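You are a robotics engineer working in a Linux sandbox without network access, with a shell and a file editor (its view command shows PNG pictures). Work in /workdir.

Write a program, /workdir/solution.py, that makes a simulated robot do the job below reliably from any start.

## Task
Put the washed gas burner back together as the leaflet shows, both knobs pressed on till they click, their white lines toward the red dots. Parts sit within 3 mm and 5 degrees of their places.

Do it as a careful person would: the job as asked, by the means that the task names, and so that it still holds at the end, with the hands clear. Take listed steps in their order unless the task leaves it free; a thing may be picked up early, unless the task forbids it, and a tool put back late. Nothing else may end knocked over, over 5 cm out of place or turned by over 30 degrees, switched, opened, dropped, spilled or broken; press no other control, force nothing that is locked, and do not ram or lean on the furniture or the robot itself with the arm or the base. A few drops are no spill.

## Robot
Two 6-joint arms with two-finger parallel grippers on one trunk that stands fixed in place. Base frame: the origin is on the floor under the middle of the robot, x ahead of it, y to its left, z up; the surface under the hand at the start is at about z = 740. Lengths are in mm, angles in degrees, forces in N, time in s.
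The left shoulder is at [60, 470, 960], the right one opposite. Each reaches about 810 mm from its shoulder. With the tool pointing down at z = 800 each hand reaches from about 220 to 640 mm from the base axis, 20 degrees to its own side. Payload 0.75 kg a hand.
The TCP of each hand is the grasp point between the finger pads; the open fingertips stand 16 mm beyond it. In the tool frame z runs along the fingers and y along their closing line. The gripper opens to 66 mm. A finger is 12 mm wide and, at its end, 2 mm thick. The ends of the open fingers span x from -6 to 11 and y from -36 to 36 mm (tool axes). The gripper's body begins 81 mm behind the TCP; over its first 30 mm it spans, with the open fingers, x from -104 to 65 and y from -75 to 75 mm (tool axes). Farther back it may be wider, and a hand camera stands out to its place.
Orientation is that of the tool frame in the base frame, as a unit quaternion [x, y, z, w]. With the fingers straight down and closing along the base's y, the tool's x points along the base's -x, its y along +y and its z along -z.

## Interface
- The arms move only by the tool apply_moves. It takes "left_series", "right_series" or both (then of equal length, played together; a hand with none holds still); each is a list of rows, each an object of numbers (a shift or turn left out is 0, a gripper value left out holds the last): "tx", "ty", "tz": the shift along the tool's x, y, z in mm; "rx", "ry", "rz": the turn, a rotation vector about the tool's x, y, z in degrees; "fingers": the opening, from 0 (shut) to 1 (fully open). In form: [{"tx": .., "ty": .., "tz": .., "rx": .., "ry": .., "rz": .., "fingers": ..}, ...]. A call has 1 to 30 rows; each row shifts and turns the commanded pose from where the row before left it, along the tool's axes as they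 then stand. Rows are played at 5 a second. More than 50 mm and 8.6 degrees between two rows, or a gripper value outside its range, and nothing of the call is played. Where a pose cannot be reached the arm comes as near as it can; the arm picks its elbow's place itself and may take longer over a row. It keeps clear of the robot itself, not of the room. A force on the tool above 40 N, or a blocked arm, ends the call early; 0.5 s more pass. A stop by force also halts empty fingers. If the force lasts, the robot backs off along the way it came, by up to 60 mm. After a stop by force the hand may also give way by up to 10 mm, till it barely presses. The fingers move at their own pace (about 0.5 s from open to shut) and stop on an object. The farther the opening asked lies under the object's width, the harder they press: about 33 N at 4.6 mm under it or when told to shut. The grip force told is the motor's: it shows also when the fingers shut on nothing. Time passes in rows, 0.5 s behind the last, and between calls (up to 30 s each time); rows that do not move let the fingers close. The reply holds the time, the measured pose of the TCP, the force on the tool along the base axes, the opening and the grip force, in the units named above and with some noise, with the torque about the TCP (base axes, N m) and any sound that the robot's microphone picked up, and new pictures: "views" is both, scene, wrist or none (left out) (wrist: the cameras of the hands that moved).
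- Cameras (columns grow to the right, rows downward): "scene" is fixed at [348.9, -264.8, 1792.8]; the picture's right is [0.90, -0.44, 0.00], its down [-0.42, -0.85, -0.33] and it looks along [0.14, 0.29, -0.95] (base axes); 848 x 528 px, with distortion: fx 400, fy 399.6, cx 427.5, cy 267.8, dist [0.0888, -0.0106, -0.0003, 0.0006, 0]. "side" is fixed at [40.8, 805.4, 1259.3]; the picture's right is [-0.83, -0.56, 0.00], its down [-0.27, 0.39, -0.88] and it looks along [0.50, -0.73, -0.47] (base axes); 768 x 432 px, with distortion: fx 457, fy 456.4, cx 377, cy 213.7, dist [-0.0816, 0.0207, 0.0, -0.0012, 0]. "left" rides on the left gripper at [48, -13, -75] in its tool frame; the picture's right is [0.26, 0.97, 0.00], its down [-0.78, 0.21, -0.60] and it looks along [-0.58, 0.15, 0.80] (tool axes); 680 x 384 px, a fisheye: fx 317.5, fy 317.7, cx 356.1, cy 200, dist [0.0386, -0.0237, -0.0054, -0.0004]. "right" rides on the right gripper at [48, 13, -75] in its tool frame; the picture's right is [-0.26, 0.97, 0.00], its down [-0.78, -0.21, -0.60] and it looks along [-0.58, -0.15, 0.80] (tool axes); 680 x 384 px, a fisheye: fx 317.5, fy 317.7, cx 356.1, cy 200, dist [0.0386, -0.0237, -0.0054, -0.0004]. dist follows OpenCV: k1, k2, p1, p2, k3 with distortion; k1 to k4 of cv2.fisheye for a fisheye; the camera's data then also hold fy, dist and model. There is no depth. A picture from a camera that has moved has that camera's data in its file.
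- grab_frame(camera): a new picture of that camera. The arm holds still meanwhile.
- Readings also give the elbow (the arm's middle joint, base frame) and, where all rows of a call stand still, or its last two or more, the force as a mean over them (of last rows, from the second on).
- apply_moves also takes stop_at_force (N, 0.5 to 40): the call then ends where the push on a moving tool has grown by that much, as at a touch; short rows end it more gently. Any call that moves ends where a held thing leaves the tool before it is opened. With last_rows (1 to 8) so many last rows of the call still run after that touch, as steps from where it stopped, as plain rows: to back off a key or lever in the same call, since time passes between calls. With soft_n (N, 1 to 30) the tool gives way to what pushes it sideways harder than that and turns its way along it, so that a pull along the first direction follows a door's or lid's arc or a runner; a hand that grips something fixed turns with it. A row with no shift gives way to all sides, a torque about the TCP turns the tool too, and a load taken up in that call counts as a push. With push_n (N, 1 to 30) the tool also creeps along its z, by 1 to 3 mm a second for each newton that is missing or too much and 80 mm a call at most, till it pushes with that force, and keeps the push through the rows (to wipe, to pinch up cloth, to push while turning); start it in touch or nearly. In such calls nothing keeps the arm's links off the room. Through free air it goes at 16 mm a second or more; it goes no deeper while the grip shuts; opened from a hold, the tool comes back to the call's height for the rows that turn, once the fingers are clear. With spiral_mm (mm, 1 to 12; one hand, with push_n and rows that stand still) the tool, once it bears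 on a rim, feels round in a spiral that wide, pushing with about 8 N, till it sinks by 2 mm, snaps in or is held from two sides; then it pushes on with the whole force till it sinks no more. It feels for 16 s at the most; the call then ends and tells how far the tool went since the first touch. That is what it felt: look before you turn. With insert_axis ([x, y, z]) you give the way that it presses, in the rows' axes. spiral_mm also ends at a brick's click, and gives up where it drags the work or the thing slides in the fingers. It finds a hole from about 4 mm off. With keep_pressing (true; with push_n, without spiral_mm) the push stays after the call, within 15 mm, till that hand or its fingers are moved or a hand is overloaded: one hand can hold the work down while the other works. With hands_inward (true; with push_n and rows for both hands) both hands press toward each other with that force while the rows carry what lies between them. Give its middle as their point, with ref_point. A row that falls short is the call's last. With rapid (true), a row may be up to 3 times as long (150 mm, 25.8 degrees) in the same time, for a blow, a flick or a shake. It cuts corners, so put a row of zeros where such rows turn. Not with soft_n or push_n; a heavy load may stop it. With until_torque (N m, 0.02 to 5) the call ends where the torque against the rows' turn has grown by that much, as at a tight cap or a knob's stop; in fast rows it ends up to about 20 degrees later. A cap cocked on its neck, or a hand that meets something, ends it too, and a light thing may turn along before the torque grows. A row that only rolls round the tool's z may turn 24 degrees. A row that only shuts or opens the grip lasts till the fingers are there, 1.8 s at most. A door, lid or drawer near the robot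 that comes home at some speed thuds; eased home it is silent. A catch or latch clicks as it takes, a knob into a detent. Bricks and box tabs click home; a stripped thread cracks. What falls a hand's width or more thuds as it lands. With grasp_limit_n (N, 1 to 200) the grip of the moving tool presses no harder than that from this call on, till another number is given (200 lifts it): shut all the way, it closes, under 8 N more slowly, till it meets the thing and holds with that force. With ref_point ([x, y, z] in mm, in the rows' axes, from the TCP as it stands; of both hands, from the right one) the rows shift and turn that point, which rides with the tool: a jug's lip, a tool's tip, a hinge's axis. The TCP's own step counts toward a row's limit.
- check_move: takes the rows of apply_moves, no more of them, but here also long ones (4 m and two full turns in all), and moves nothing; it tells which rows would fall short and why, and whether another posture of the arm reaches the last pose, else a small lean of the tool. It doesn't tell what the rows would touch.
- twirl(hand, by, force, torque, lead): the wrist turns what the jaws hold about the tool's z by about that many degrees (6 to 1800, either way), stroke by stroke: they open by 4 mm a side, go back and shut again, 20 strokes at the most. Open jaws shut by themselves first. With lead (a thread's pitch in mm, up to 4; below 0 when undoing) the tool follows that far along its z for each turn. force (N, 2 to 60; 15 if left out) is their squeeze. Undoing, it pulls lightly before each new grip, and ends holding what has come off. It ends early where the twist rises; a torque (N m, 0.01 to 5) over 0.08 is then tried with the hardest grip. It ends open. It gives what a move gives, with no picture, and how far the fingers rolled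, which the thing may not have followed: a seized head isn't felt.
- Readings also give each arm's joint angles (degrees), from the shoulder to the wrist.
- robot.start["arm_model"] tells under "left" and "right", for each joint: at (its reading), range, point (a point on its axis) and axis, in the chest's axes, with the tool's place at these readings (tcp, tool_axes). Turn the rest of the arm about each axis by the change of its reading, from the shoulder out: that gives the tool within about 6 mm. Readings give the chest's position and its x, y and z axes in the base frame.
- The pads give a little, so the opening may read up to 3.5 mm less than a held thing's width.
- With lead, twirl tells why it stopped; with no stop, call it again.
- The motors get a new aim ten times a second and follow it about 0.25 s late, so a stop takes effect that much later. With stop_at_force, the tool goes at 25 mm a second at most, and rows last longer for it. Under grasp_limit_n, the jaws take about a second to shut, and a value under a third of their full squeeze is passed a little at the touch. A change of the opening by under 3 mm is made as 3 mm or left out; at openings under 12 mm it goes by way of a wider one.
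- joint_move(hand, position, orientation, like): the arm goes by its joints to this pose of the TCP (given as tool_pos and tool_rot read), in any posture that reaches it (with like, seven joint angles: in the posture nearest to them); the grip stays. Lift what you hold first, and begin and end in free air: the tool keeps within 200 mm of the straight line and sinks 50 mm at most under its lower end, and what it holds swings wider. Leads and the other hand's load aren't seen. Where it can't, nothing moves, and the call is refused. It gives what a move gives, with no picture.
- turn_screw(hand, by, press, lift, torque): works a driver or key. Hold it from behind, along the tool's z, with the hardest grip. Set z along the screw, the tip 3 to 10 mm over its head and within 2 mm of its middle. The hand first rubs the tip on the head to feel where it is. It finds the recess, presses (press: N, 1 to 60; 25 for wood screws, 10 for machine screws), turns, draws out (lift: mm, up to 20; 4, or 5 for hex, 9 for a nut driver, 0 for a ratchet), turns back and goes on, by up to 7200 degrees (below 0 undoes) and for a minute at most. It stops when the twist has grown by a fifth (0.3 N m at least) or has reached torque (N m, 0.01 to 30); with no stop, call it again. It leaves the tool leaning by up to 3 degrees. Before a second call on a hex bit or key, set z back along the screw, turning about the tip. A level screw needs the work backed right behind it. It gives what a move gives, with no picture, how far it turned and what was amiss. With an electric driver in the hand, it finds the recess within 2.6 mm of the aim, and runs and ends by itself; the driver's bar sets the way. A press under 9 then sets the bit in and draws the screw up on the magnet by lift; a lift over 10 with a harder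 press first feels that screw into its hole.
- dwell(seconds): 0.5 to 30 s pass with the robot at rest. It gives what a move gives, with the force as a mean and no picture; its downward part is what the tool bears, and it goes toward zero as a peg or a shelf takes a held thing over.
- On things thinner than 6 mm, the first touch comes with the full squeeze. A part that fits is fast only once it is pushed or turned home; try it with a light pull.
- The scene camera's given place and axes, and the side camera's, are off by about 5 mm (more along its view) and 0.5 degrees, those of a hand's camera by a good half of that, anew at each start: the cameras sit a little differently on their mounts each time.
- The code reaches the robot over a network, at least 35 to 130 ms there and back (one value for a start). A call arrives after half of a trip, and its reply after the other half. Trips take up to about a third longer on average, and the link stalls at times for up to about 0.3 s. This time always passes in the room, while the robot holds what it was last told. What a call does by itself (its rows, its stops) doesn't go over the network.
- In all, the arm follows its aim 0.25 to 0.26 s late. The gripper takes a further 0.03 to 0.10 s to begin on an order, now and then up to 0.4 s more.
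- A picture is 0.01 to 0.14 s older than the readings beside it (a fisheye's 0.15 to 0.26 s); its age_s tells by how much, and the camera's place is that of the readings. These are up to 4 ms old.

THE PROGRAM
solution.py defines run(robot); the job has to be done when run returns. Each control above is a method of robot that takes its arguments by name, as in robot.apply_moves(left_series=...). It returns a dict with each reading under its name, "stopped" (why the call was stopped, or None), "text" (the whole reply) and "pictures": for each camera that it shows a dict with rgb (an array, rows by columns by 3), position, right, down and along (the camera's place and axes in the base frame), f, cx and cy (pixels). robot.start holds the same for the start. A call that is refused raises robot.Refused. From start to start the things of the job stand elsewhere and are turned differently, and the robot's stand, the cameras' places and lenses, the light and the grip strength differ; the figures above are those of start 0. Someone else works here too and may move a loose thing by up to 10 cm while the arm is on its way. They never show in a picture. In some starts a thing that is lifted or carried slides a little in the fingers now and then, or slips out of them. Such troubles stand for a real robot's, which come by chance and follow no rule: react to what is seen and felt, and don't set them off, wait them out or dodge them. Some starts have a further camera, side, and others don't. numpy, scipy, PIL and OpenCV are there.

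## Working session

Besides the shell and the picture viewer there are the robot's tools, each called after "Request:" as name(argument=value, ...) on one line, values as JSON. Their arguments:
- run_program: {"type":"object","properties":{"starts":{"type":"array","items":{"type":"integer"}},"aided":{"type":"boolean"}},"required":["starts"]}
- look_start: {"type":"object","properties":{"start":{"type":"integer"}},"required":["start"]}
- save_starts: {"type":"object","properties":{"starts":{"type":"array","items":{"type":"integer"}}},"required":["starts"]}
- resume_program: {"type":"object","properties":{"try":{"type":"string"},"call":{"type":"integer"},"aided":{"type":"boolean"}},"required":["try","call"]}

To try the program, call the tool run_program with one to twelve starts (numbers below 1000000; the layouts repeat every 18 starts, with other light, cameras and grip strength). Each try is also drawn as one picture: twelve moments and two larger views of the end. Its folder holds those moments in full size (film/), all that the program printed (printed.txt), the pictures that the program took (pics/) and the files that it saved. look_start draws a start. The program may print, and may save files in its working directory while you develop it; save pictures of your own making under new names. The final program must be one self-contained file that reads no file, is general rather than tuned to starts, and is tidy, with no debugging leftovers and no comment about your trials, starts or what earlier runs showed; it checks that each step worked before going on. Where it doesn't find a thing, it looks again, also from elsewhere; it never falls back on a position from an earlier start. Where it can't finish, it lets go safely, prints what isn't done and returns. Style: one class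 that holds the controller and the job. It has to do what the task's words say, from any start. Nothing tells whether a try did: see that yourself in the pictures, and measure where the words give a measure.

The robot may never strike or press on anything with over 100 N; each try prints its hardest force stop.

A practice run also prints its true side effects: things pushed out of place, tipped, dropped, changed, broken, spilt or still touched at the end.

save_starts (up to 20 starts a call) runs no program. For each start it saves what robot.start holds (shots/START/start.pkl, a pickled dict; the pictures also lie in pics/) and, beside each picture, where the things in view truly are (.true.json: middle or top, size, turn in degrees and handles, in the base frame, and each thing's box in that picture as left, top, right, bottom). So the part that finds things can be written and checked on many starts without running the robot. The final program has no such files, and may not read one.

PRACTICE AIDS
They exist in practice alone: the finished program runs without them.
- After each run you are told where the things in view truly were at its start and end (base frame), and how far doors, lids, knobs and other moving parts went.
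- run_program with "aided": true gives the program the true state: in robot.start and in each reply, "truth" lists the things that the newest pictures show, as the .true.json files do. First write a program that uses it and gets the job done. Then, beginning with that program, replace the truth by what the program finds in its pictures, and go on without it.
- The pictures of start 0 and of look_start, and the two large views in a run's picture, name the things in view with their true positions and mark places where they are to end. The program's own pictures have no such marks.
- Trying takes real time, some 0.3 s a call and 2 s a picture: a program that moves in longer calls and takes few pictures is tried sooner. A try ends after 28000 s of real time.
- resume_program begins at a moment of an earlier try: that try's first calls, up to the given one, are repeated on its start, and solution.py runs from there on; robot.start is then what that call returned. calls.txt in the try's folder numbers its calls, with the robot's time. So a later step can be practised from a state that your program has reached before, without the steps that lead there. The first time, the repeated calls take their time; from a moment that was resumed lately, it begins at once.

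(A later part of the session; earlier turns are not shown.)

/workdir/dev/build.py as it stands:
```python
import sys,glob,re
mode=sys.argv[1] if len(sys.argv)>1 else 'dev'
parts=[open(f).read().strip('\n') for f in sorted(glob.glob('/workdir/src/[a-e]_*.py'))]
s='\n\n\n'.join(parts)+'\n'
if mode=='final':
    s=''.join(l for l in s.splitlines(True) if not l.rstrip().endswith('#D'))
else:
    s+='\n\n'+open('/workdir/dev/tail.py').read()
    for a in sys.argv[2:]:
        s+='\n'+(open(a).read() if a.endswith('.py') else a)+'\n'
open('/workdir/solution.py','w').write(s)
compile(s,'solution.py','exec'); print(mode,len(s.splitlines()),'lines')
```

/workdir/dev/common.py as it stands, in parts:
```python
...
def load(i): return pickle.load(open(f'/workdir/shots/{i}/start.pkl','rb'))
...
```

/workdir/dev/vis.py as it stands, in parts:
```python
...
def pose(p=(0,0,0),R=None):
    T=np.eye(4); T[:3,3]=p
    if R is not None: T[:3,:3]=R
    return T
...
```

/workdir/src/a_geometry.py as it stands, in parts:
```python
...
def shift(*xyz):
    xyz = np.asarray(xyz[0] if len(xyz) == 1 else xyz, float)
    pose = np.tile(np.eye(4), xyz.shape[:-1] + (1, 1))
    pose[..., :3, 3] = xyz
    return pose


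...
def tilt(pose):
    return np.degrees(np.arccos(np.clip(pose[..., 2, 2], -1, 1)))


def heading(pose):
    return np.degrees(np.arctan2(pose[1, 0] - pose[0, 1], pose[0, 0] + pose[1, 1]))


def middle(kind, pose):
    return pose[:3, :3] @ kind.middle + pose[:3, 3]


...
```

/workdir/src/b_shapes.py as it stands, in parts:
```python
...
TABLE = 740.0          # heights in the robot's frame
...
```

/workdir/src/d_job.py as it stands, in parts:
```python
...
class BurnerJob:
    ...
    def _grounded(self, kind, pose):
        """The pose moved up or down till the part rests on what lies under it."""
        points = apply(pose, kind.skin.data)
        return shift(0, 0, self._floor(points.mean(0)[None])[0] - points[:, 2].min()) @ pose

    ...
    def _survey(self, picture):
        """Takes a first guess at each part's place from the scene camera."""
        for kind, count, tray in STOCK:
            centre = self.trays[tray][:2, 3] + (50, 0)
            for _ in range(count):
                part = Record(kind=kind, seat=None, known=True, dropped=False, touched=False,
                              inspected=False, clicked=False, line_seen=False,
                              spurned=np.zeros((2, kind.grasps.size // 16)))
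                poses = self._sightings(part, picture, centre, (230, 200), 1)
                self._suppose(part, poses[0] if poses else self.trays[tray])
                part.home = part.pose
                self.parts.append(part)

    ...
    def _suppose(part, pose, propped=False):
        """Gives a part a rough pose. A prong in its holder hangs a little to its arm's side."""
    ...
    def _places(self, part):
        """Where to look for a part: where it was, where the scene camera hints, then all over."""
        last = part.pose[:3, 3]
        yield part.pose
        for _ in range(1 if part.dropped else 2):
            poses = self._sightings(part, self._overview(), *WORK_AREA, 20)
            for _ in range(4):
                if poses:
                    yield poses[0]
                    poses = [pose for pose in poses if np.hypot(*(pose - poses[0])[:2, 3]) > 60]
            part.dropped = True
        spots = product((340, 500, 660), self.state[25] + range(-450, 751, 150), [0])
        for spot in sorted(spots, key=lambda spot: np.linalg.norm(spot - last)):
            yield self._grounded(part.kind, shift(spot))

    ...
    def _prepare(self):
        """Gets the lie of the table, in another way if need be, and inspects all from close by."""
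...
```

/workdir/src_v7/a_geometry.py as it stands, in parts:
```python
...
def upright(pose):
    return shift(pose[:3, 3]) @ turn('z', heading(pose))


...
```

```bash
cd /workdir; dev/n 030_start1115 0 215 | grep -v " base \| tray " | head -150
```

```text
 49 161 state [ 1.36 -0.13 -0.17 -1.72 0.68 0.24 1.31 -0.85 3.15 -0.29 0.16 0.1 2.01 0.31 -0.17 -3.73 -3.03 2.33 0.79 -4.1 1.53 -0.26 0.06 0.07 495.16 -31.05 810.39 5.56]
 51 164 measure drip bowl 0.91 246 [532.43 223.71 743.9 ] 21.99 0.05 [ 2.81 5.74 -0.49]
 53 168 measure burner head 0.11 219 [351.32 285.44 740.46] 18.25 0.03 [-9.87 8.7 0.08]
 53 168 measure burner head 0.95 197 [323.02 203.04 741.32] 35.06 0.05 [-1.16 -0.7 0.93]
 53 168 measure burner head 0.26 77 [364.77 144.14 740.46] 35.37 0.01 [-1.42 -2.6 0.07]
 53 168 measure burner head 0.18 151 [281.97 261.88 740.49] 34.76 0.02 [-0.21 -1.86 0.1 ]
 53 168 measure burner head 0.22 138 [360.62 185.54 740.48] 34.77 0.02 [ 0.44 -0.2 0.1 ]
 53 168 measure burner head 0.17 172 [251.25 196.65 740.4 ] 34.75 0.03 [-0.93 1.91 0.02]
 53 168 sought burner head True 0.95 [323. 203.05 767.82] [-0. 0. 1.]
 55 172 measure burner head 0.89 222 [323.53 204.33 742.04] 34.98 0.08 [0.51 1.3 0.72]
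 57 178 measure mixer tube 0.00 33 [649.77 197.85 744.39] 0.42 0.00 [0. 0. 0.]
 57 178 measure mixer tube 0.00 35 [673.75 201.03 744.39] 0.42 0.00 [0. 0. 0.]
 57 178 measure mixer tube 0.88 26 [692.26 230.02 740.41] 0.06 0.01 [1.49 0.17 0.03]
 57 178 measure mixer tube 0.89 18 [697.62 231.56 740.35] 0.21 0.00 [-5.15 -7.29 -0.03]
 57 178 measure mixer tube 0.94 18 [697.57 231.5 740.38] 0.57 0.01 [-5.2 7.65 -0. ]
 57 178 measure mixer tube 0.83 18 [696.9 231.37 740.49] 0.50 0.01 [15.13 7.53 0.11]
 57 178 measure mixer tube 0.39 41 [604.37 151.2 744.41] 0.23 0.00 [-2.4 -0.65 0.02]
 57 178 sought mixer tube True 0.76 [692.27 230.02 751.41] [0. 0. 1.]
 57 178 measure mixer tube 0.39 41 [604.37 151.2 744.41] 0.23 0.00 [-2.4 -0.65 0.02]
 57 178 measure mixer tube 0.28 25 [514.97 149.58 744.5 ] -0.34 0.01 [-4.8 0.73 0.11]
 57 178 measure mixer tube 0.19 16 [607.64 321.21 744.36] 0.04 0.00 [ 0.87 -1.64 -0.03]
 57 178 measure mixer tube 0.33 12 [755.22 89.63 740.39] 0.09 0.00 [1.45 0.78 0.01]
 57 178 measure mixer tube 0.21 39 [608.76 190.39 744.38] -0.39 0.01 [-1.01 2.54 -0. ]
 57 178 sought mixer tube False 0.68 [673.75 201.03 755.39] [0. 0. 1.]
 59 182 measure mixer tube 0.84 44 [692.28 229.95 740.45] 0.31 0.03 [ 0.02 -0.07 0.03]
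 59 182 measure mixer tube 0.00 45 [673.75 201.03 744.39] 0.42 0.00 [0. 0. 0.]
 59 182 measure mixer tube 0.16 45 [610.1 170.11 744.37] 0.06 0.00 [-0.16 1.09 -0.02]
 59 182 measure mixer tube 0.13 46 [611. 184.25 744.37] -0.13 0.00 [ 0.73 0.23 -0.02]
 59 182 measure mixer tube 0.16 37 [603.52 238.3 744.39] 0.15 0.00 [-0.75 0.27 0. ]
 59 182 measure mixer tube 0.21 39 [611.22 210.6 744.39] -0.01 0.02 [ 6.95 -6.42 0. ]
 59 182 measure mixer tube 0.10 42 [604.9 280.19 744.4 ] -0.05 0.00 [-2.37 0.17 0.01]
 59 182 sought mixer tube False 0.68 [673.75 201.03 755.39] [0. 0. 1.]
 61 185 measure mixer tube 0.00 42 [673.75 201.03 744.39] 0.42 0.00 [0. 0. 0.]
 61 185 measure mixer tube 0.95 42 [692.72 230.02 740.6 ] 0.43 0.07 [0.44 0.07 0.15]
 61 185 measure mixer tube 0.34 44 [604.48 152.67 744.38] 0.15 0.02 [ 0.74 0.65 -0.01]
 61 185 measure mixer tube 0.32 34 [607.32 196.25 744.41] -0.31 0.02 [ 0.57 -12.78 0.03]
 61 185 measure mixer tube 0.18 28 [577.41 222.42 744.34] -0.01 0.01 [ 3.67 -7.6 -0.04]
 61 185 measure mixer tube 0.19 31 [549.4 149.76 744.38] -0.02 0.00 [-0.35 0.73 -0. ]
 61 185 measure mixer tube 0.11 27 [575.14 210.32 744.38] -0.45 0.01 [ 1.39 -4.71 -0.01]
 61 185 sought mixer tube False 0.68 [673.75 201.03 755.39] [0. 0. 1.]
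 71 217 measure mixer tube 0.00 0 [673.75 201.03 744.39] 0.42 0.00 [0. 0. 0.]
 71 217 measure burner head 0.88 123 [323.12 203.77 742.33] 34.93 0.19 [-0.42 -0.56 0.29]
 71 217 measure mixer tube 0.79 34 [388.4 298.66 744.37] -0.09 0.02 [ 0.4 -0.34 -0.02]
 71 217 measure mixer tube 0.85 34 [388.39 298.59 744.4 ] 0.18 0.02 [-2.61 8.59 0.01]
 71 217 measure mixer tube 0.24 25 [453.03 393.8 744.44] -0.00 0.00 [2.03 1.8 0.06]
 71 217 measure mixer tube 0.15 39 [387.31 392.68 744.34] 0.09 0.00 [-0.69 -2.32 -0.05]
 71 217 measure mixer tube 0.16 38 [377.2 396.7 744.42] 0.39 0.00 [-1.8 1.7 0.03]
 71 217 sought mixer tube True 0.85 [388.38 298.6 755.4 ] [-0. 0. 1.]
 73 224 measure knob 0.27 37 [490.32 159.27 744.42] 0.79 0.00 [ 2.35 -10.4 0.03]
 73 224 measure drip bowl 0.95 306 [532.18 223.55 744.38] 1.00 0.22 [-0.25 -0.16 0.49]
 73 224 measure knob 0.61 33 [536.55 157.23 744.38] -0.47 0.00 [-1.42 0.56 -0. ]
 73 224 measure knob 0.28 36 [490.73 159.12 744.39] 0.26 0.00 [-2.24 -0.54 0.01]
 73 224 measure knob 0.66 29 [524.8 157.37 744.45] 0.89 0.01 [13.82 -2.3 0.07]
 73 224 measure knob 0.75 12 [575.41 246.1 744.39] 0.06 0.00 [ 1.44 -0.56 0. ]
 73 224 measure knob 0.48 33 [537.38 157.24 744.29] -0.22 0.01 [-18.59 -2.43 -0.1 ]
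 73 224 sought knob False 0.68 [487.97 169.66 756.39] [0. 0. 1.]
 83 258 measure knob 0.00 0 [487.97 169.66 744.39] 0.42 0.00 [0. 0. 0.]
 83 258 measure mixer tube 0.97 32 [388.35 298.71 744.38] -0.67 0.02 [-0.03 0.11 -0.02]
 83 258 measure knob 0.95 82 [410.37 351.25 744.34] 0.86 0.01 [ 1.37 -1.75 -0.05]
 83 258 measure knob 0.95 82 [410.36 351.21 744.38] -1.96 0.01 [16.36 10.21 -0. ]
 83 258 measure knob 0.43 14 [537.63 416.29 740.38] 0.79 0.00 [-0.37 0.29 -0. ]
 83 258 measure knob 0.53 30 [484.07 252.8 744.41] 0.07 0.00 [ 0.07 -1.2 0.02]
 83 258 measure knob 0.15 13 [524.36 413.41 740.41] -0.02 0.00 [1.36 0.41 0.03]
 83 258 sought knob True 0.95 [410.37 351.25 756.34] [-0. 0. 1.]
 92 288 measure knob 0.00 0 [797.86 48.93 740.39] 0.42 0.00 [0. 0. 0.]
 92 288 measure drip bowl 0.90 182 [532.79 224.07 744.26] 0.56 0.22 [ 0.62 0.52 -0.13]
 92 288 measure knob 0.61 28 [534.4 156.87 744.32] 0.83 0.01 [-6.6 -1.13 -0.06]
 92 288 measure knob 0.40 40 [585.64 155.26 744.39] -0.33 0.00 [-0.36 -2.74 0.01]
 92 288 measure knob 0.64 14 [553.57 168.15 744.33] 0.52 0.01 [-2.43 7.15 -0.06]
 92 288 measure knob 0.56 18 [587.21 189.8 744.35] 0.67 0.01 [-1.79 4.8 -0.04]
 92 288 measure knob 0.37 35 [507.58 157.58 744.4 ] -0.65 0.00 [ 2.58 -0.42 0.01]
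 92 288 sought knob False 0.68 [797.86 48.93 752.39] [0. 0. 1.]
 94 293 measure knob 0.00 0 [797.86 48.93 740.39] 0.42 0.00 [0. 0. 0.]
 94 293 measure mixer tube 0.97 35 [692.44 229.52 740.64] -0.41 0.09 [-0.28 -0.49 0.04]
 94 293 measure knob 0.52 33 [748.18 85.72 740.48] 0.06 0.00 [ 3.18 -3.28 0.1 ]
 94 293 measure knob 0.44 27 [555.3 161.24 744.39] -0.08 0.00 [-0.7 0.24 0.01]
 94 293 measure knob 0.34 35 [741.27 68.4 740.18] 0.68 0.02 [-15.73 3.4 -0.21]
 94 293 measure knob 0.36 25 [591.46 218.91 744.4 ] -0.12 0.00 [-0.54 0.91 0.01]
 94 293 measure knob 0.69 26 [543.43 158.39 744.35] 0.45 0.01 [ 2.43 0.39 -0.03]
 94 293 sought knob False 0.68 [797.86 48.93 752.39] [0. 0. 1.]
 105 338 measure knob 0.00 0 [ 774.27 -103.73 759.79] -45.00 103.00 [0. 0. 0.]
 105 338 measure knob 0.00 0 [ 774.27 -103.73 764.79] -45.00 103.00 [0. 0. 0.]
 105 338 measure knob 0.00 0 [783.27 -85.73 759.79] -45.00 103.00 [0. 0. 0.]
 105 338 measure knob 0.00 0 [783.27 -85.73 764.79] -45.00 103.00 [0. 0. 0.]
 105 338 measure knob 0.57 35 [757.99 104.88 759.89] -45.58 102.60 [ 4.73 -1.38 0.09]
 105 338 measure knob 0.60 42 [753.51 104.86 763.16] -50.41 100.72 [ 0.24 -1.4 -1.63]
 105 338 measure knob 0.00 0 [773.13 -52.15 759.79] -60.00 103.00 [0. 0. 0.]
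 105 338 measure knob 0.00 0 [773.13 -52.15 764.79] -60.00 103.00 [0. 0. 0.]
 105 338 measure knob 0.00 0 [783.27 85.27 759.79] -45.00 103.00 [0. 0. 0.]
 105 338 measure knob 0.00 0 [783.27 85.27 764.79] -45.00 103.00 [0. 0. 0.]
 105 338 measure knob 0.00 0 [797.86 48.93 740.39] 0.42 0.00 [0. 0. 0.]
 105 338 measure knob 0.00 0 [797.86 48.93 745.39] 0.42 0.00 [0. 0. 0.]
 105 338 sought knob False 0.68 [797.86 48.93 752.39] [0. 0. 1.]
 110 356 measure knob 0.88 17 [ 425.75 -104.09 810.38] 0.60 0.00 [-1.25 -1.09 -0.01]
 110 356 measure knob 0.79 19 [ 424.62 -103.65 814.53] 0.34 0.18 [-2.38 -0.65 -0.86]
 110 356 measure knob 0.85 13 [427.27 -94.54 829.78] -18.63 102.96 [ 0.24 0.16 -0.02]
 110 356 measure knob 0.86 14 [426.52 -94.11 833.85] -18.93 102.17 [-0.5 0.59 -0.95]
 110 356 measure knob 0.54 37 [566.42 -81.3 829.68] -13.87 102.61 [-1.61 1.41 -0.11]
 110 356 measure knob 0.54 39 [566.15 -81.33 832.91] -6.88 100.52 [-1.87 1.38 -1.89]
 110 356 measure knob 0.60 10 [ 416.17 -108.43 829.75] 135.08 102.91 [-2.56 -0.16 -0.04]
 110 356 measure knob 0.43 21 [ 418.14 -105.56 835.4 ] 125.88 103.29 [-0.6 2.71 0.6 ]
 110 356 measure knob 0.68 25 [ 449.47 -203.91 763.8 ] 74.71 103.04 [-2.23 -1.94 0.01]
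 110 356 measure knob 0.71 24 [ 448.28 -202.13 767.85] 74.35 102.15 [-3.42 -0.16 -0.95]
 110 356 measure knob 0.00 0 [797.86 48.93 740.39] 0.42 0.00 [0. 0. 0.]
 110 356 measure knob 0.00 0 [797.86 48.93 745.39] 0.42 0.00 [0. 0. 0.]
 110 356 sought knob False 0.68 [797.86 48.93 752.39] [0. 0. 1.]
 115 376 measure drip bowl 0.90 187 [532.49 223.77 743.9 ] 0.33 0.24 [-0.31 -0.3 -0.36]
 115 376 measure knob 0.34 41 [432.84 36.95 829.76] -112.19 102.98 [ 0.55 -1.02 -0.03]
 115 376 measure knob 0.39 41 [433.53 38.9 831.73] -112.07 102.31 [ 1.23 0.93 -3.07]
 115 376 measure knob 0.19 43 [419.7 49.93 829.72] 43.47 102.73 [ 0.97 0.66 -0.07]
 115 376 measure knob 0.29 51 [418.72 50.14 833.69] 44.49 100.33 [-0.02 0.87 -1.1 ]
 115 376 measure knob 0.48 21 [583.52 172.67 763.81] 151.82 103.08 [0.36 0.8 0.02]
 115 376 measure knob 0.50 16 [582.06 179.92 769.01] 147.59 105.92 [-1.1 8.05 0.22]
 115 376 measure knob 0.58 19 [600.33 183.86 763.81] -91.23 103.12 [-0.36 4.86 0.01]
 115 376 measure knob 0.68 19 [598.99 185.77 770.06] -87.45 107.67 [-1.7 6.77 1.27]
 115 376 measure knob 0.36 28 [422.41 40.32 810.34] -0.28 0.01 [ 1.41 2.32 -0.05]
 115 376 measure knob 0.27 44 [423.25 41.1 811.93] 0.12 2.39 [ 2.25 3.1 -3.46]
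 115 376 measure knob 0.00 0 [797.86 48.93 740.39] 0.42 0.00 [0. 0. 0.]
 115 376 measure knob 0.00 0 [797.86 48.93 745.39] 0.42 0.00 [0. 0. 0.]
 115 376 sought knob False 0.68 [797.86 48.93 752.39] [0. 0. 1.]
 117 387 measure knob 0.00 0 [744.85 -35.87 759.79] -30.00 103.00 [0. 0. 0.]
 117 387 measure knob 0.00 0 [744.85 -35.87 764.79] -30.00 103.00 [0. 0. 0.]
 117 387 measure knob 0.00 0 [916.15 -86.13 759.79] 150.00 103.00 [0. 0. 0.]
 117 387 measure knob 0.00 0 [916.15 -86.13 764.79] 150.00 103.00 [0. 0. 0.]
 117 387 measure knob 0.00 0 [736. -67. 740.39] 0.00 0.00 [0. 0. 0.]
 117 387 measure knob 0.00 0 [736. -67. 745.39] 0.00 0.00 [0. 0. 0.]
 117 387 measure knob 0.00 0 [726.97 -49.71 759.79] 15.00 103.00 [0. 0. 0.]
 117 387 measure knob 0.00 0 [726.97 -49.71 764.79] 15.00 103.00 [0. 0. 0.]
 117 387 measure knob 0.00 0 [751. -55. 740.39] 0.00 0.00 [0. 0. 0.]
 117 387 measure knob 0.00 0 [751. -55. 745.39] 0.00 0.00 [0. 0. 0.]
 117 387 measure knob 0.00 0 [797.86 48.93 740.39] 0.42 0.00 [0. 0. 0.]
 117 387 measure knob 0.00 0 [797.86 48.93 745.39] 0.42 0.00 [0. 0. 0.]
 117 387 sought knob False 0.68 [797.86 48.93 752.39] [0. 0. 1.]
 120 399 measure knob 0.56 39 [750.94 106.54 759.89] -46.72 103.17 [ 2.67 -1.67 0.1 ]
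 120 399 measure knob 0.70 40 [748.38 107.19 765.96] -47.08 104.09 [ 0.11 -1.02 1.16]
 120 399 measure knob 0.71 21 [548.52 158.34 763.83] -76.03 103.10 [-1.78 -1.63 0.03]
 120 399 measure knob 0.71 21 [550.39 158.77 769.02] -76.19 102.78 [ 0.09 -1.2 0.23]
 120 399 measure knob 0.62 8 [753.26 82.05 759.82] 30.07 103.04 [ 1.11 -1.03 0.03]
 120 399 measure knob 0.69 13 [752.09 84.2 763.93] 27.43 101.79 [-0.06 1.12 -0.86]
 120 399 measure knob 0.62 32 [759.49 97.41 759.81] -47.81 103.13 [-0.78 1.2 0.01]
 120 399 measure knob 0.49 35 [760.29 94.9 765.6 ] -47.92 103.91 [ 0.02 -1.31 0.8 ]
 120 399 measure knob 0.45 29 [561.8 35.39 829.78] 152.83 102.97 [ 1.65 -0.43 -0.02]
 120 399 measure knob 0.44 27 [563.48 37.16 833.85] 158.05 105.06 [ 3.33 1.34 -0.94]
 120 399 measure knob 0.00 0 [797.86 48.93 740.39] 0.42 0.00 [0. 0. 0.]
 120 399 measure knob 0.00 0 [797.86 48.93 745.39] 0.42 0.00 [0. 0. 0.]
 120 399 sought knob False 0.68 [797.86 48.93 752.39] [0. 0. 1.]
 126 425 measure knob 0.00 0 [782.03 12.24 759.79] -15.00 103.00 [0. 0. 0.]
 126 425 measure knob 0.00 0 [782.03 12.24 764.79] -15.00 103.00 [0. 0. 0.]
 126 425 measure knob 0.00 0 [775.97 -4.35 759.79] 165.00 103.00 [0. 0. 0.]
 126 425 measure knob 0.00 0 [775.97 -4.35 764.79] 165.00 103.00 [0. 0. 0.]
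```

View /workdir/runs/030_start1115/film.png

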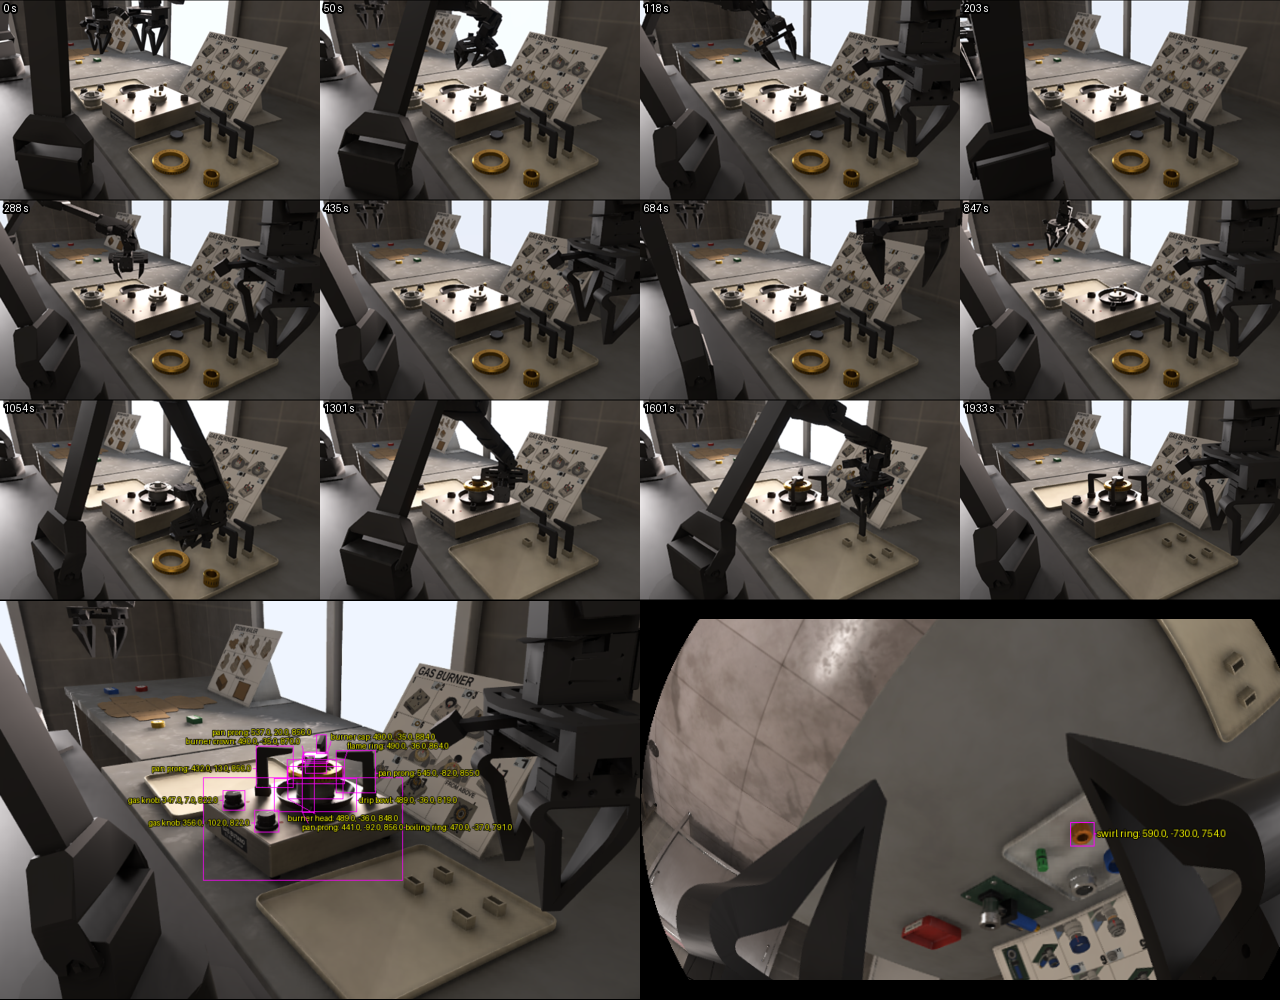

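```bash
cd /workdir; cat dev/exp_scout.py; python - <<'E'
def sub(f,a,b,n=1):
    s=open(f).read(); assert s.count(a)==n,(f,a,s.count(a)); open(f,'w').write(s.replace(a,b))
D='src/d_job.py'
sub(D,'''        """Where to look for a part: where it was, where the scene camera hints, then all over."""
        last = part.pose[:3, 3]
        yield part.pose
''','''        """Where to look for a part.

        First where it was, then about its tray, where the scene camera hints, and last all over.
        """
        kind, tray = part.kind, self.trays[part.tray]
        last = (part.pose if part.inspected else tray)[:3, 3]
        yield part.pose
        if not part.touched:
            for x, y in product((-90, 90), (70, -70)):
                yield self._grounded(kind, tray @ shift(x, y, 0) @ kind.upright[0])
''')
sub(D,"            yield self._grounded(part.kind, shift(spot))","            yield self._grounded(kind, shift(spot))")
sub(D,"""                part = Record(kind=kind, seat=None, known=True, dropped=False, touched=False,
                              inspected=False, clicked=False, line_seen=False,
""","""                part = Record(kind=kind, tray=tray, seat=None, known=True, dropped=False,
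                              touched=False, inspected=False, clicked=False, line_seen=False,
""")
E
cat dev/t_surv.py
```

```text
LIMIT = 2800
class Test(BurnerJob):
    def _orient(self, scout):
        x = round(self.robot.start['pictures']['scene']['position'][0])
        if x in (476, 936, 373) and (scout is None or x == 373 and scout.index == 0):
            raise Setback('test')
        super()._orient(scout)
def main(robot):
    Test(robot).run()
import pickle,glob,sys
from replay import *
import lib
class R: pass
for k in [int(a) for a in sys.argv[1:]]:
    S=load(k); r=R(); r.start=S; J=BurnerJob(r)
    TH={}
    for kk in [k]+[j for j in list(range(18))+list(range(1000,1100)) if j%18==k%18]:
        for c in ('scene','side','left','right'):
            for t in truth(kk,c): TH.setdefault((t['name'],tuple(np.round(np.array(t['centre'])/20))),t)
    TH=list(TH.values()); B,things=true_things(TH)
    shot=S['pictures']['scene']; pic=develop(shot,camera_pose(shot))
    t0=time.time(); J._find_base(pic); J._find_fixtures(pic); J._survey(pic)
    fix=B@np.linalg.inv(J.base); out=[]
    for tray,n in zip(J.trays,('cream bowl tray','cream prong tray')):
        out.append(min([round(np.linalg.norm((fix@tray)[:2,3]-t['centre'][:2])) for t in TH if t['name']==n] or [-1]))
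    lf=[t['centre'] for t in TH if t['name']=='burner leaflet']
    lc=apply(fix@J.leaflet,LEAFLET[0].points).mean(0)
    bad=[]
    for p in J.parts:
        e=min(np.linalg.norm(((fix@p.pose)-T)[:2,3]) for kd,T in things if kd is p.kind)
        if e>12: bad.append((p.kind.name,round(e)))
    print(k,'trays',out,'leaflet',(lc-lf[0]).round()[:2] if lf else None,bad,round(time.time()-t0),flush=True)
```

Request:
save_starts(starts=[1116,1117,1118,1119,1120,1121,1122,1123,1124,1125,1126,1127,1128,1129,1130,1131,1132,1133,1134,1135])

```text
shots/1116: start.pkl, pics/000_scene.true.json, pics/000_right.true.json, pics/000_left.true.json, pics/000_side.true.json
shots/1117: start.pkl, pics/000_scene.true.json, pics/000_right.true.json, pics/000_left.true.json, pics/000_side.true.json
shots/1118: start.pkl, pics/000_scene.true.json, pics/000_right.true.json, pics/000_left.true.json, pics/000_side.true.json
shots/1119: start.pkl, pics/000_scene.true.json, pics/000_right.true.json, pics/000_left.true.json, pics/000_side.true.json
shots/1120: start.pkl, pics/000_scene.true.json, pics/000_right.true.json, pics/000_left.true.json, pics/000_side.true.json
shots/1121: start.pkl, pics/000_scene.true.json, pics/000_right.true.json, pics/000_left.true.json, pics/000_side.true.json
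shots/1122: start.pkl, pics/000_scene.true.json, pics/000_right.true.json, pics/000_left.true.json, pics/000_side.true.json
shots/1123: start.pkl, pics/000_scene.true.json, pics/000_right.true.json, pics/000_left.true.json, pics/000_side.true.json
shots/1124: start.pkl, pics/000_scene.true.json, pics/000_right.true.json, pics/000_left.true.json, pics/000_side.true.json
shots/1125: start.pkl, pics/000_scene.true.json, pics/000_right.true.json, pics/000_left.true.json, pics/000_side.true.json
shots/1126: start.pkl, pics/000_scene.true.json, pics/000_right.true.json, pics/000_left.true.json, pics/000_side.true.json
shots/1127: start.pkl, pics/000_scene.true.json, pics/000_right.true.json, pics/000_left.true.json, pics/000_side.true.json
shots/1128: start.pkl, pics/000_scene.true.json, pics/000_right.true.json, pics/000_left.true.json, pics/000_side.true.json
shots/1129: start.pkl, pics/000_scene.true.json, pics/000_right.true.json, pics/000_left.true.json, pics/000_side.true.json
shots/1130: start.pkl, pics/000_scene.true.json, pics/000_right.true.json, pics/000_left.true.json, pics/000_side.true.json
shots/1131: start.pkl, pics/000_scene.true.json, pics/000_right.true.json, pics/000_left.true.json, pics/000_side.true.json
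shots/1132: start.pkl, pics/000_scene.true.json, pics/000_right.true.json, pics/000_left.true.json, pics/000_side.true.json
shots/1133: start.pkl, pics/000_scene.true.json, pics/000_right.true.json, pics/000_left.true.json, pics/000_side.true.json
shots/1134: start.pkl, pics/000_scene.true.json, pics/000_right.true.json, pics/000_left.true.json, pics/000_side.true.json
shots/1135: start.pkl, pics/000_scene.true.json, pics/000_right.true.json, pics/000_left.true.json, pics/000_side.true.json
```

```bash
cd /workdir; grep -h "checkpoint prepared" runs/029_*/notes.txt | awk '{printf "%s ", $2}'; python - <<'E'
import json,glob
for k in list(range(1116,1136)):
    d=json.load(open(glob.glob(f'/workdir/shots/{k}/pics/*scene.json')[0])); print(k,k%18,[round(x) for x in d['position']],end=' | ')
E
```

```text
227 204 233 236 190 193 271 210 226 206 1116 0 [750, 51, 1840] | 1117 1 [183, -66, 1808] | 1118 2 [256, -54, 1938] | 1119 3 [631, 34, 1822] | 1120 4 [503, 246, 1851] | 1121 5 [330, -336, 1778] | 1122 6 [239, 85, 1815] | 1123 7 [259, -89, 1776] | 1124 8 [600, 50, 1827] | 1125 9 [664, -236, 1784] | 1126 10 [248, -34, 1851] | 1127 11 [225, 27, 1791] | 1128 12 [624, 259, 2160] | 1129 13 [605, 52, 1808] | 1130 14 [132, -277, 2072] | 1131 15 [552, 8, 1862] | 1132 16 [436, -61, 1878] | 1133 17 [602, 33, 1823] | 1134 0 [662, 163, 1855] | 1135 1 [634, 244, 2194] | 
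```

```bash
cd /workdir; cat > dev/exp_blind.py <<'E'
class Test(BurnerJob):
    def _survey(self, picture):
        super()._survey(picture)
        if self.robot.start['pictures']['scene']['position'][2] > 1500:
            for part in self.parts:
                self._suppose(part, shift(780, -20, TABLE) @ part.kind.upright[0])
                part.home = part.pose
def main(robot):
    job = Test(robot)
    job._prepare()
    for p in job.parts:
        print(p.kind.name, p.known, p.inspected, middle(p.kind, p.pose).round(), round(float(tilt(p.pose))), round(heading(p.pose)), p.home[:3, 3].round())
E
python dev/build.py dev dev/exp_blind.py
```

```text
dev 2011 lines
```

Request:
run_program(starts=[1115,1118,1125,1132], aided=true)

```text
start 1115: the program ran to its end; ended at 242 s after 82 calls; force stops 0; side effects: none; picture: runs/032_start1115/film.png
truly, at the start (base frame, mm): boiling ring middle [470.0, -37.0, 791.0], turned -85.0 degrees; drip bowl middle [530.0, 218.0, 752.0], turned 165.0 degrees; mixer tube middle [387.0, 295.0, 755.0], turned 111.0 degrees; mixer tube middle [690.0, 222.0, 751.0], turned 28.0 degrees; burner head middle [321.0, 201.0, 770.0], turned -86.0 degrees; flame ring middle [362.0, -313.0, 750.0], turned -87.0 degrees; burner crown middle [400.0, -429.0, 757.0], turned -97.0 degrees; burner cap middle [450.0, -214.0, 753.0], turned 31.0 degrees; pan prong middle [505.0, -270.0, 790.0], turned -90.0 degrees; pan prong middle [565.0, -270.0, 790.0], turned -90.0 degrees; pan prong middle [505.0, -370.0, 790.0], turned -90.0 degrees; pan prong middle [565.0, -371.0, 790.0], turned -90.0 degrees; gas knob middle [325.0, 325.0, 756.0], turned -60.0 degrees; gas knob middle [410.0, 347.0, 756.0], turned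 -93.0 degrees; cream bowl tray middle [449.0, 270.0, 746.0], turned -93.0 degrees; cream prong tray middle [450.0, -330.0, 751.0], turned -90.0 degrees
truly, at the end (base frame, mm): boiling ring middle [470.0, -37.0, 791.0], turned -85.0 degrees; drip bowl middle [530.0, 218.0, 752.0], turned 165.0 degrees; mixer tube middle [387.0, 295.0, 755.0], turned 111.0 degrees; mixer tube middle [690.0, 222.0, 751.0], turned 28.0 degrees; burner head middle [321.0, 201.0, 770.0], turned -86.0 degrees; flame ring middle [362.0, -313.0, 750.0], turned -87.0 degrees; burner crown middle [400.0, -429.0, 757.0], turned -97.0 degrees; burner cap middle [450.0, -214.0, 753.0], turned 31.0 degrees; pan prong middle [505.0, -270.0, 790.0], turned -90.0 degrees; pan prong middle [565.0, -270.0, 790.0], turned -90.0 degrees; pan prong middle [505.0, -370.0, 790.0], turned -90.0 degrees; pan prong middle [565.0, -371.0, 790.0], turned -90.0 degrees; gas knob middle [325.0, 325.0, 756.0], turned -60.0 degrees; gas knob middle [410.0, 347.0, 756.0], turned -93.0 degrees; cream prong tray middle [450.0, -330.0, 751.0], turned -90.0 degrees; burner leaflet middle [786.0, -78.0, 873.0], turned -97.0 degrees
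drip bowl True True [533. 224. 752.] 0 0 [533. 224. 744.]
burner head True True [324. 204. 769.] 0 36 [324. 204. 740.]
mixer tube True True [389. 299. 755.] 0 0 [389. 299. 744.]
mixer tube True True [693. 230. 751.] 0 0 [693. 230. 740.]
knob True True [326. 328. 756.] 0 30 [326. 328. 744.]
knob True True [411. 351. 756.] 0 -2 [411. 351. 744.]
pan prong True True [ 575. -365.  790.] 2 -93 [ 573. -390.  744.]
pan prong True True [ 573. -266.  790.] 2 -91 [ 572. -291.  744.]
pan prong True True [ 515. -366.  790.] 2 -92 [ 514. -391.  744.]
pan prong True True [ 514. -265.  790.] 2 -91 [ 514. -290.  744.]
flame ring True True [ 371. -309.  751.] 0 0 [ 371. -309.  744.]
burner crown True True [ 410. -425.  757.] 0 0 [ 410. -425.  744.]
burner cap True True [ 458. -210.  752.] 0 0 [ 458. -210.  744.]

start 1118: the program ran to its end; ended at 327 s after 124 calls; force stops 0; side effects: none; picture: runs/032_start1118/film.png
truly, at the start (base frame, mm): boiling ring middle [539.0, -57.0, 791.0], turned -93.0 degrees; drip bowl middle [621.0, 218.0, 752.0], turned -87.0 degrees; mixer tube middle [595.0, 342.0, 755.0], turned -87.0 degrees; mixer tube middle [634.0, 365.0, 755.0], turned -122.0 degrees; burner head middle [440.0, 163.0, 770.0], turned -145.0 degrees; flame ring middle [439.0, -278.0, 750.0], turned -62.0 degrees; burner crown middle [542.0, -426.0, 757.0], turned -117.0 degrees; burner cap middle [554.0, -301.0, 752.0], turned 43.0 degrees; pan prong middle [605.0, -270.0, 790.0], turned -90.0 degrees; pan prong middle [665.0, -270.0, 790.0], turned -90.0 degrees; pan prong middle [605.0, -370.0, 790.0], turned -90.0 degrees; pan prong middle [665.0, -370.0, 790.0], turned -90.0 degrees; gas knob middle [416.0, 321.0, 756.0], turned 101.0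 degrees; gas knob middle [513.0, 318.0, 756.0], turned -87.0 degrees; cream bowl tray middle [560.0, 245.0, 746.0], turned -87.0 degrees; new cartridge middle [685.0, -810.0, 764.0], turned -90.0 degrees
truly, at the end (base frame, mm): boiling ring middle [539.0, -57.0, 791.0], turned -93.0 degrees; drip bowl middle [621.0, 218.0, 752.0], turned -87.0 degrees; mixer tube middle [595.0, 342.0, 755.0], turned -87.0 degrees; mixer tube middle [634.0, 365.0, 755.0], turned -122.0 degrees; burner head middle [470.0, 207.0, 770.0], turned -144.0 degrees; flame ring middle [439.0, -278.0, 750.0], turned -62.0 degrees; burner crown middle [542.0, -426.0, 757.0], turned -117.0 degrees; burner cap middle [554.0, -301.0, 752.0], turned 43.0 degrees; pan prong middle [605.0, -270.0, 790.0], turned -90.0 degrees; pan prong middle [665.0, -270.0, 790.0], turned -90.0 degrees; pan prong middle [605.0, -370.0, 790.0], turned -90.0 degrees; pan prong middle [665.0, -370.0, 790.0], turned -90.0 degrees; gas knob middle [416.0, 321.0, 756.0], turned 101.0 degrees; gas knob middle [513.0, 318.0, 756.0], turned -87.0 degrees; cream prong tray middle [550.0, -330.0, 751.0], turned -90.0 degrees; burner leaflet middle [867.0, -154.0, 873.0], turned -80.0 degrees
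drip bowl True True [623. 214. 753.] 0 0 [623. 215. 744.]
burner head True True [473. 205. 770.] 0 36 [473. 205. 744.]
mixer tube True True [637. 362. 756.] 0 0 [637. 362. 744.]
mixer tube True True [598. 339. 755.] 0 0 [598. 339. 744.]
knob True True [516. 316. 756.] 0 3 [516. 316. 744.]
knob True True [418. 319. 756.] 0 -170 [418. 319. 744.]
pan prong True True [ 605. -274.  790.] 2 -93 [ 604. -299.  744.]
pan prong True True [ 603. -375.  790.] 2 -93 [ 602. -400.  744.]
pan prong True True [ 665. -374.  790.] 2 -93 [ 664. -399.  744.]
pan prong True True [ 666. -275.  790.] 2 -94 [ 664. -300.  744.]
flame ring True True [ 438. -280.  750.] 0 0 [ 438. -280.  744.]
burner crown True True [ 540. -429.  757.] 0 0 [ 540. -429.  744.]
burner cap True True [ 553. -304.  752.] 0 0 [ 553. -304.  744.]

start 1125: the program ran to its end; ended at 300 s after 113 calls; force stops 0; side effects: none; picture: runs/032_start1125/film.png
truly, at the start (base frame, mm): boiling ring middle [443.0, -56.0, 791.0], turned -87.0 degrees; drip bowl middle [512.0, 224.0, 752.0], turned -92.0 degrees; mixer tube middle [443.0, 328.0, 755.0], turned -23.0 degrees; mixer tube middle [544.0, 104.0, 751.0], turned 113.0 degrees; burner head middle [348.0, 199.0, 770.0], turned -151.0 degrees; flame ring middle [340.0, -308.0, 750.0], turned -167.0 degrees; burner crown middle [446.0, -320.0, 757.0], turned 179.0 degrees; burner cap middle [346.0, -430.0, 752.0], turned -76.0 degrees; pan prong middle [505.0, -313.0, 790.0], turned -93.0 degrees; pan prong middle [565.0, -316.0, 790.0], turned -93.0 degrees; pan prong middle [500.0, -413.0, 790.0], turned -93.0 degrees; pan prong middle [560.0, -416.0, 790.0], turned -93.0 degrees; gas knob middle [340.0, 334.0, 756.0], turned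 -92.0 degrees; gas knob middle [395.0, 335.0, 756.0], turned -100.0 degrees; cream bowl tray middle [453.0, 255.0, 746.0], turned -92.0 degrees; cream prong tray middle [447.0, -370.0, 751.0], turned -93.0 degrees
truly, at the end (base frame, mm): boiling ring middle [443.0, -56.0, 791.0], turned -87.0 degrees; drip bowl middle [512.0, 224.0, 752.0], turned -92.0 degrees; mixer tube middle [443.0, 328.0, 755.0], turned -23.0 degrees; mixer tube middle [544.0, 104.0, 751.0], turned 113.0 degrees; burner head middle [348.0, 199.0, 770.0], turned -151.0 degrees; flame ring middle [340.0, -308.0, 750.0], turned -167.0 degrees; burner crown middle [446.0, -320.0, 757.0], turned 179.0 degrees; burner cap middle [346.0, -430.0, 752.0], turned -76.0 degrees; pan prong middle [505.0, -313.0, 790.0], turned -93.0 degrees; pan prong middle [565.0, -316.0, 790.0], turned -93.0 degrees; pan prong middle [500.0, -413.0, 790.0], turned -93.0 degrees; pan prong middle [560.0, -416.0, 790.0], turned -93.0 degrees; gas knob middle [340.0, 334.0, 756.0], turned -92.0 degrees; gas knob middle [395.0, 335.0, 756.0], turned -100.0 degrees; cream prong tray middle [447.0, -370.0, 751.0], turned -93.0 degrees; spray rose middle [590.0, -655.0, 754.0], turned -90.0 degrees
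drip bowl True True [511. 224. 752.] 0 0 [511. 224. 744.]
burner head True True [346. 200. 770.] 0 30 [346. 200. 744.]
mixer tube True True [442. 328. 755.] 0 0 [442. 328. 744.]
mixer tube True True [543. 104. 751.] 0 0 [543. 104. 740.]
knob True True [394. 336. 756.] 0 -10 [394. 336. 744.]
knob True True [340. 335. 756.] 0 -2 [340. 335. 744.]
pan prong True True [ 499. -414.  791.] 3 -98 [ 495. -439.  744.]
pan prong True True [ 504. -312.  791.] 3 -95 [ 501. -338.  744.]
pan prong True True [ 566. -315.  790.] 3 -96 [ 563. -340.  744.]
pan prong True True [ 561. -415.  790.] 3 -97 [ 559. -440.  744.]
flame ring True True [ 338. -308.  751.] 0 0 [ 338. -308.  744.]
burner crown True True [ 445. -319.  757.] 0 0 [ 445. -319.  744.]
burner cap True True [ 345. -429.  752.] 0 0 [ 345. -429.  744.]

start 1132: the program ran to its end; ended at 362 s after 135 calls; force stops 0; side effects: none; picture: runs/032_start1132/film.png
truly, at the start (base frame, mm): boiling ring middle [430.0, 58.0, 791.0], turned -82.0 degrees; drip bowl middle [513.0, 311.0, 752.0], turned -13.0 degrees; mixer tube middle [487.0, 449.0, 755.0], turned -94.0 degrees; mixer tube middle [623.0, 479.0, 751.0], turned -65.0 degrees; burner head middle [319.0, 330.0, 770.0], turned 87.0 degrees; flame ring middle [419.0, -187.0, 750.0], turned -68.0 degrees; burner crown middle [409.0, -303.0, 757.0], turned -47.0 degrees; burner cap middle [321.0, -332.0, 752.0], turned 118.0 degrees; pan prong middle [508.0, -200.0, 790.0], turned -91.0 degrees; pan prong middle [568.0, -201.0, 790.0], turned -91.0 degrees; pan prong middle [506.0, -300.0, 790.0], turned -91.0 degrees; pan prong middle [565.0, -301.0, 790.0], turned -91.0 degrees; gas knob middle [309.0, 450.0, 756.0], turned -148.0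 degrees; gas knob middle [437.0, 438.0, 756.0], turned -12.0 degrees; cream bowl tray middle [441.0, 357.0, 746.0], turned -94.0 degrees; cream prong tray middle [451.0, -258.0, 751.0], turned -91.0 degrees
truly, at the end (base frame, mm): boiling ring middle [430.0, 58.0, 791.0], turned -82.0 degrees; drip bowl middle [513.0, 311.0, 752.0], turned -13.0 degrees; mixer tube middle [487.0, 449.0, 755.0], turned -94.0 degrees; mixer tube middle [623.0, 479.0, 751.0], turned -65.0 degrees; burner head middle [319.0, 330.0, 770.0], turned 87.0 degrees; flame ring middle [419.0, -187.0, 750.0], turned -68.0 degrees; burner crown middle [409.0, -303.0, 757.0], turned -47.0 degrees; burner cap middle [321.0, -332.0, 752.0], turned 118.0 degrees; pan prong middle [508.0, -200.0, 790.0], turned -91.0 degrees; pan prong middle [568.0, -201.0, 790.0], turned -91.0 degrees; pan prong middle [506.0, -300.0, 790.0], turned -91.0 degrees; pan prong middle [565.0, -301.0, 790.0], turned -91.0 degrees; gas knob middle [309.0, 450.0, 756.0], turned -148.0 degrees; gas knob middle [437.0, 438.0, 756.0], turned -12.0 degrees; cream prong tray middle [451.0, -258.0, 751.0], turned -91.0 degrees; spray rose middle [590.0, -555.0, 754.0], turned -90.0 degrees
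drip bowl True True [510. 310. 752.] 0 0 [510. 310. 744.]
burner head True True [318. 329. 769.] 0 30 [317. 329. 744.]
mixer tube True True [485. 448. 755.] 0 0 [485. 448. 744.]
mixer tube True True [621. 478. 755.] 0 0 [621. 478. 740.]
knob True True [307. 449. 756.] 0 -58 [307. 449. 744.]
knob True True [435. 437. 756.] 0 78 [435. 437. 744.]
pan prong True True [ 506. -201.  790.] 2 -93 [ 505. -226.  744.]
pan prong True True [ 568. -203.  790.] 2 -95 [ 565. -227.  744.]
pan prong True True [ 565. -303.  790.] 2 -95 [ 563. -328.  744.]
pan prong True True [ 505. -302.  790.] 2 -94 [ 503. -326.  744.]
flame ring True True [ 417. -189.  751.] 0 0 [ 417. -189.  744.]
burner crown True True [ 408. -304.  757.] 0 0 [ 408. -304.  744.]
burner cap True True [ 318. -333.  752.] 1 0 [ 319. -333.  744.]
```

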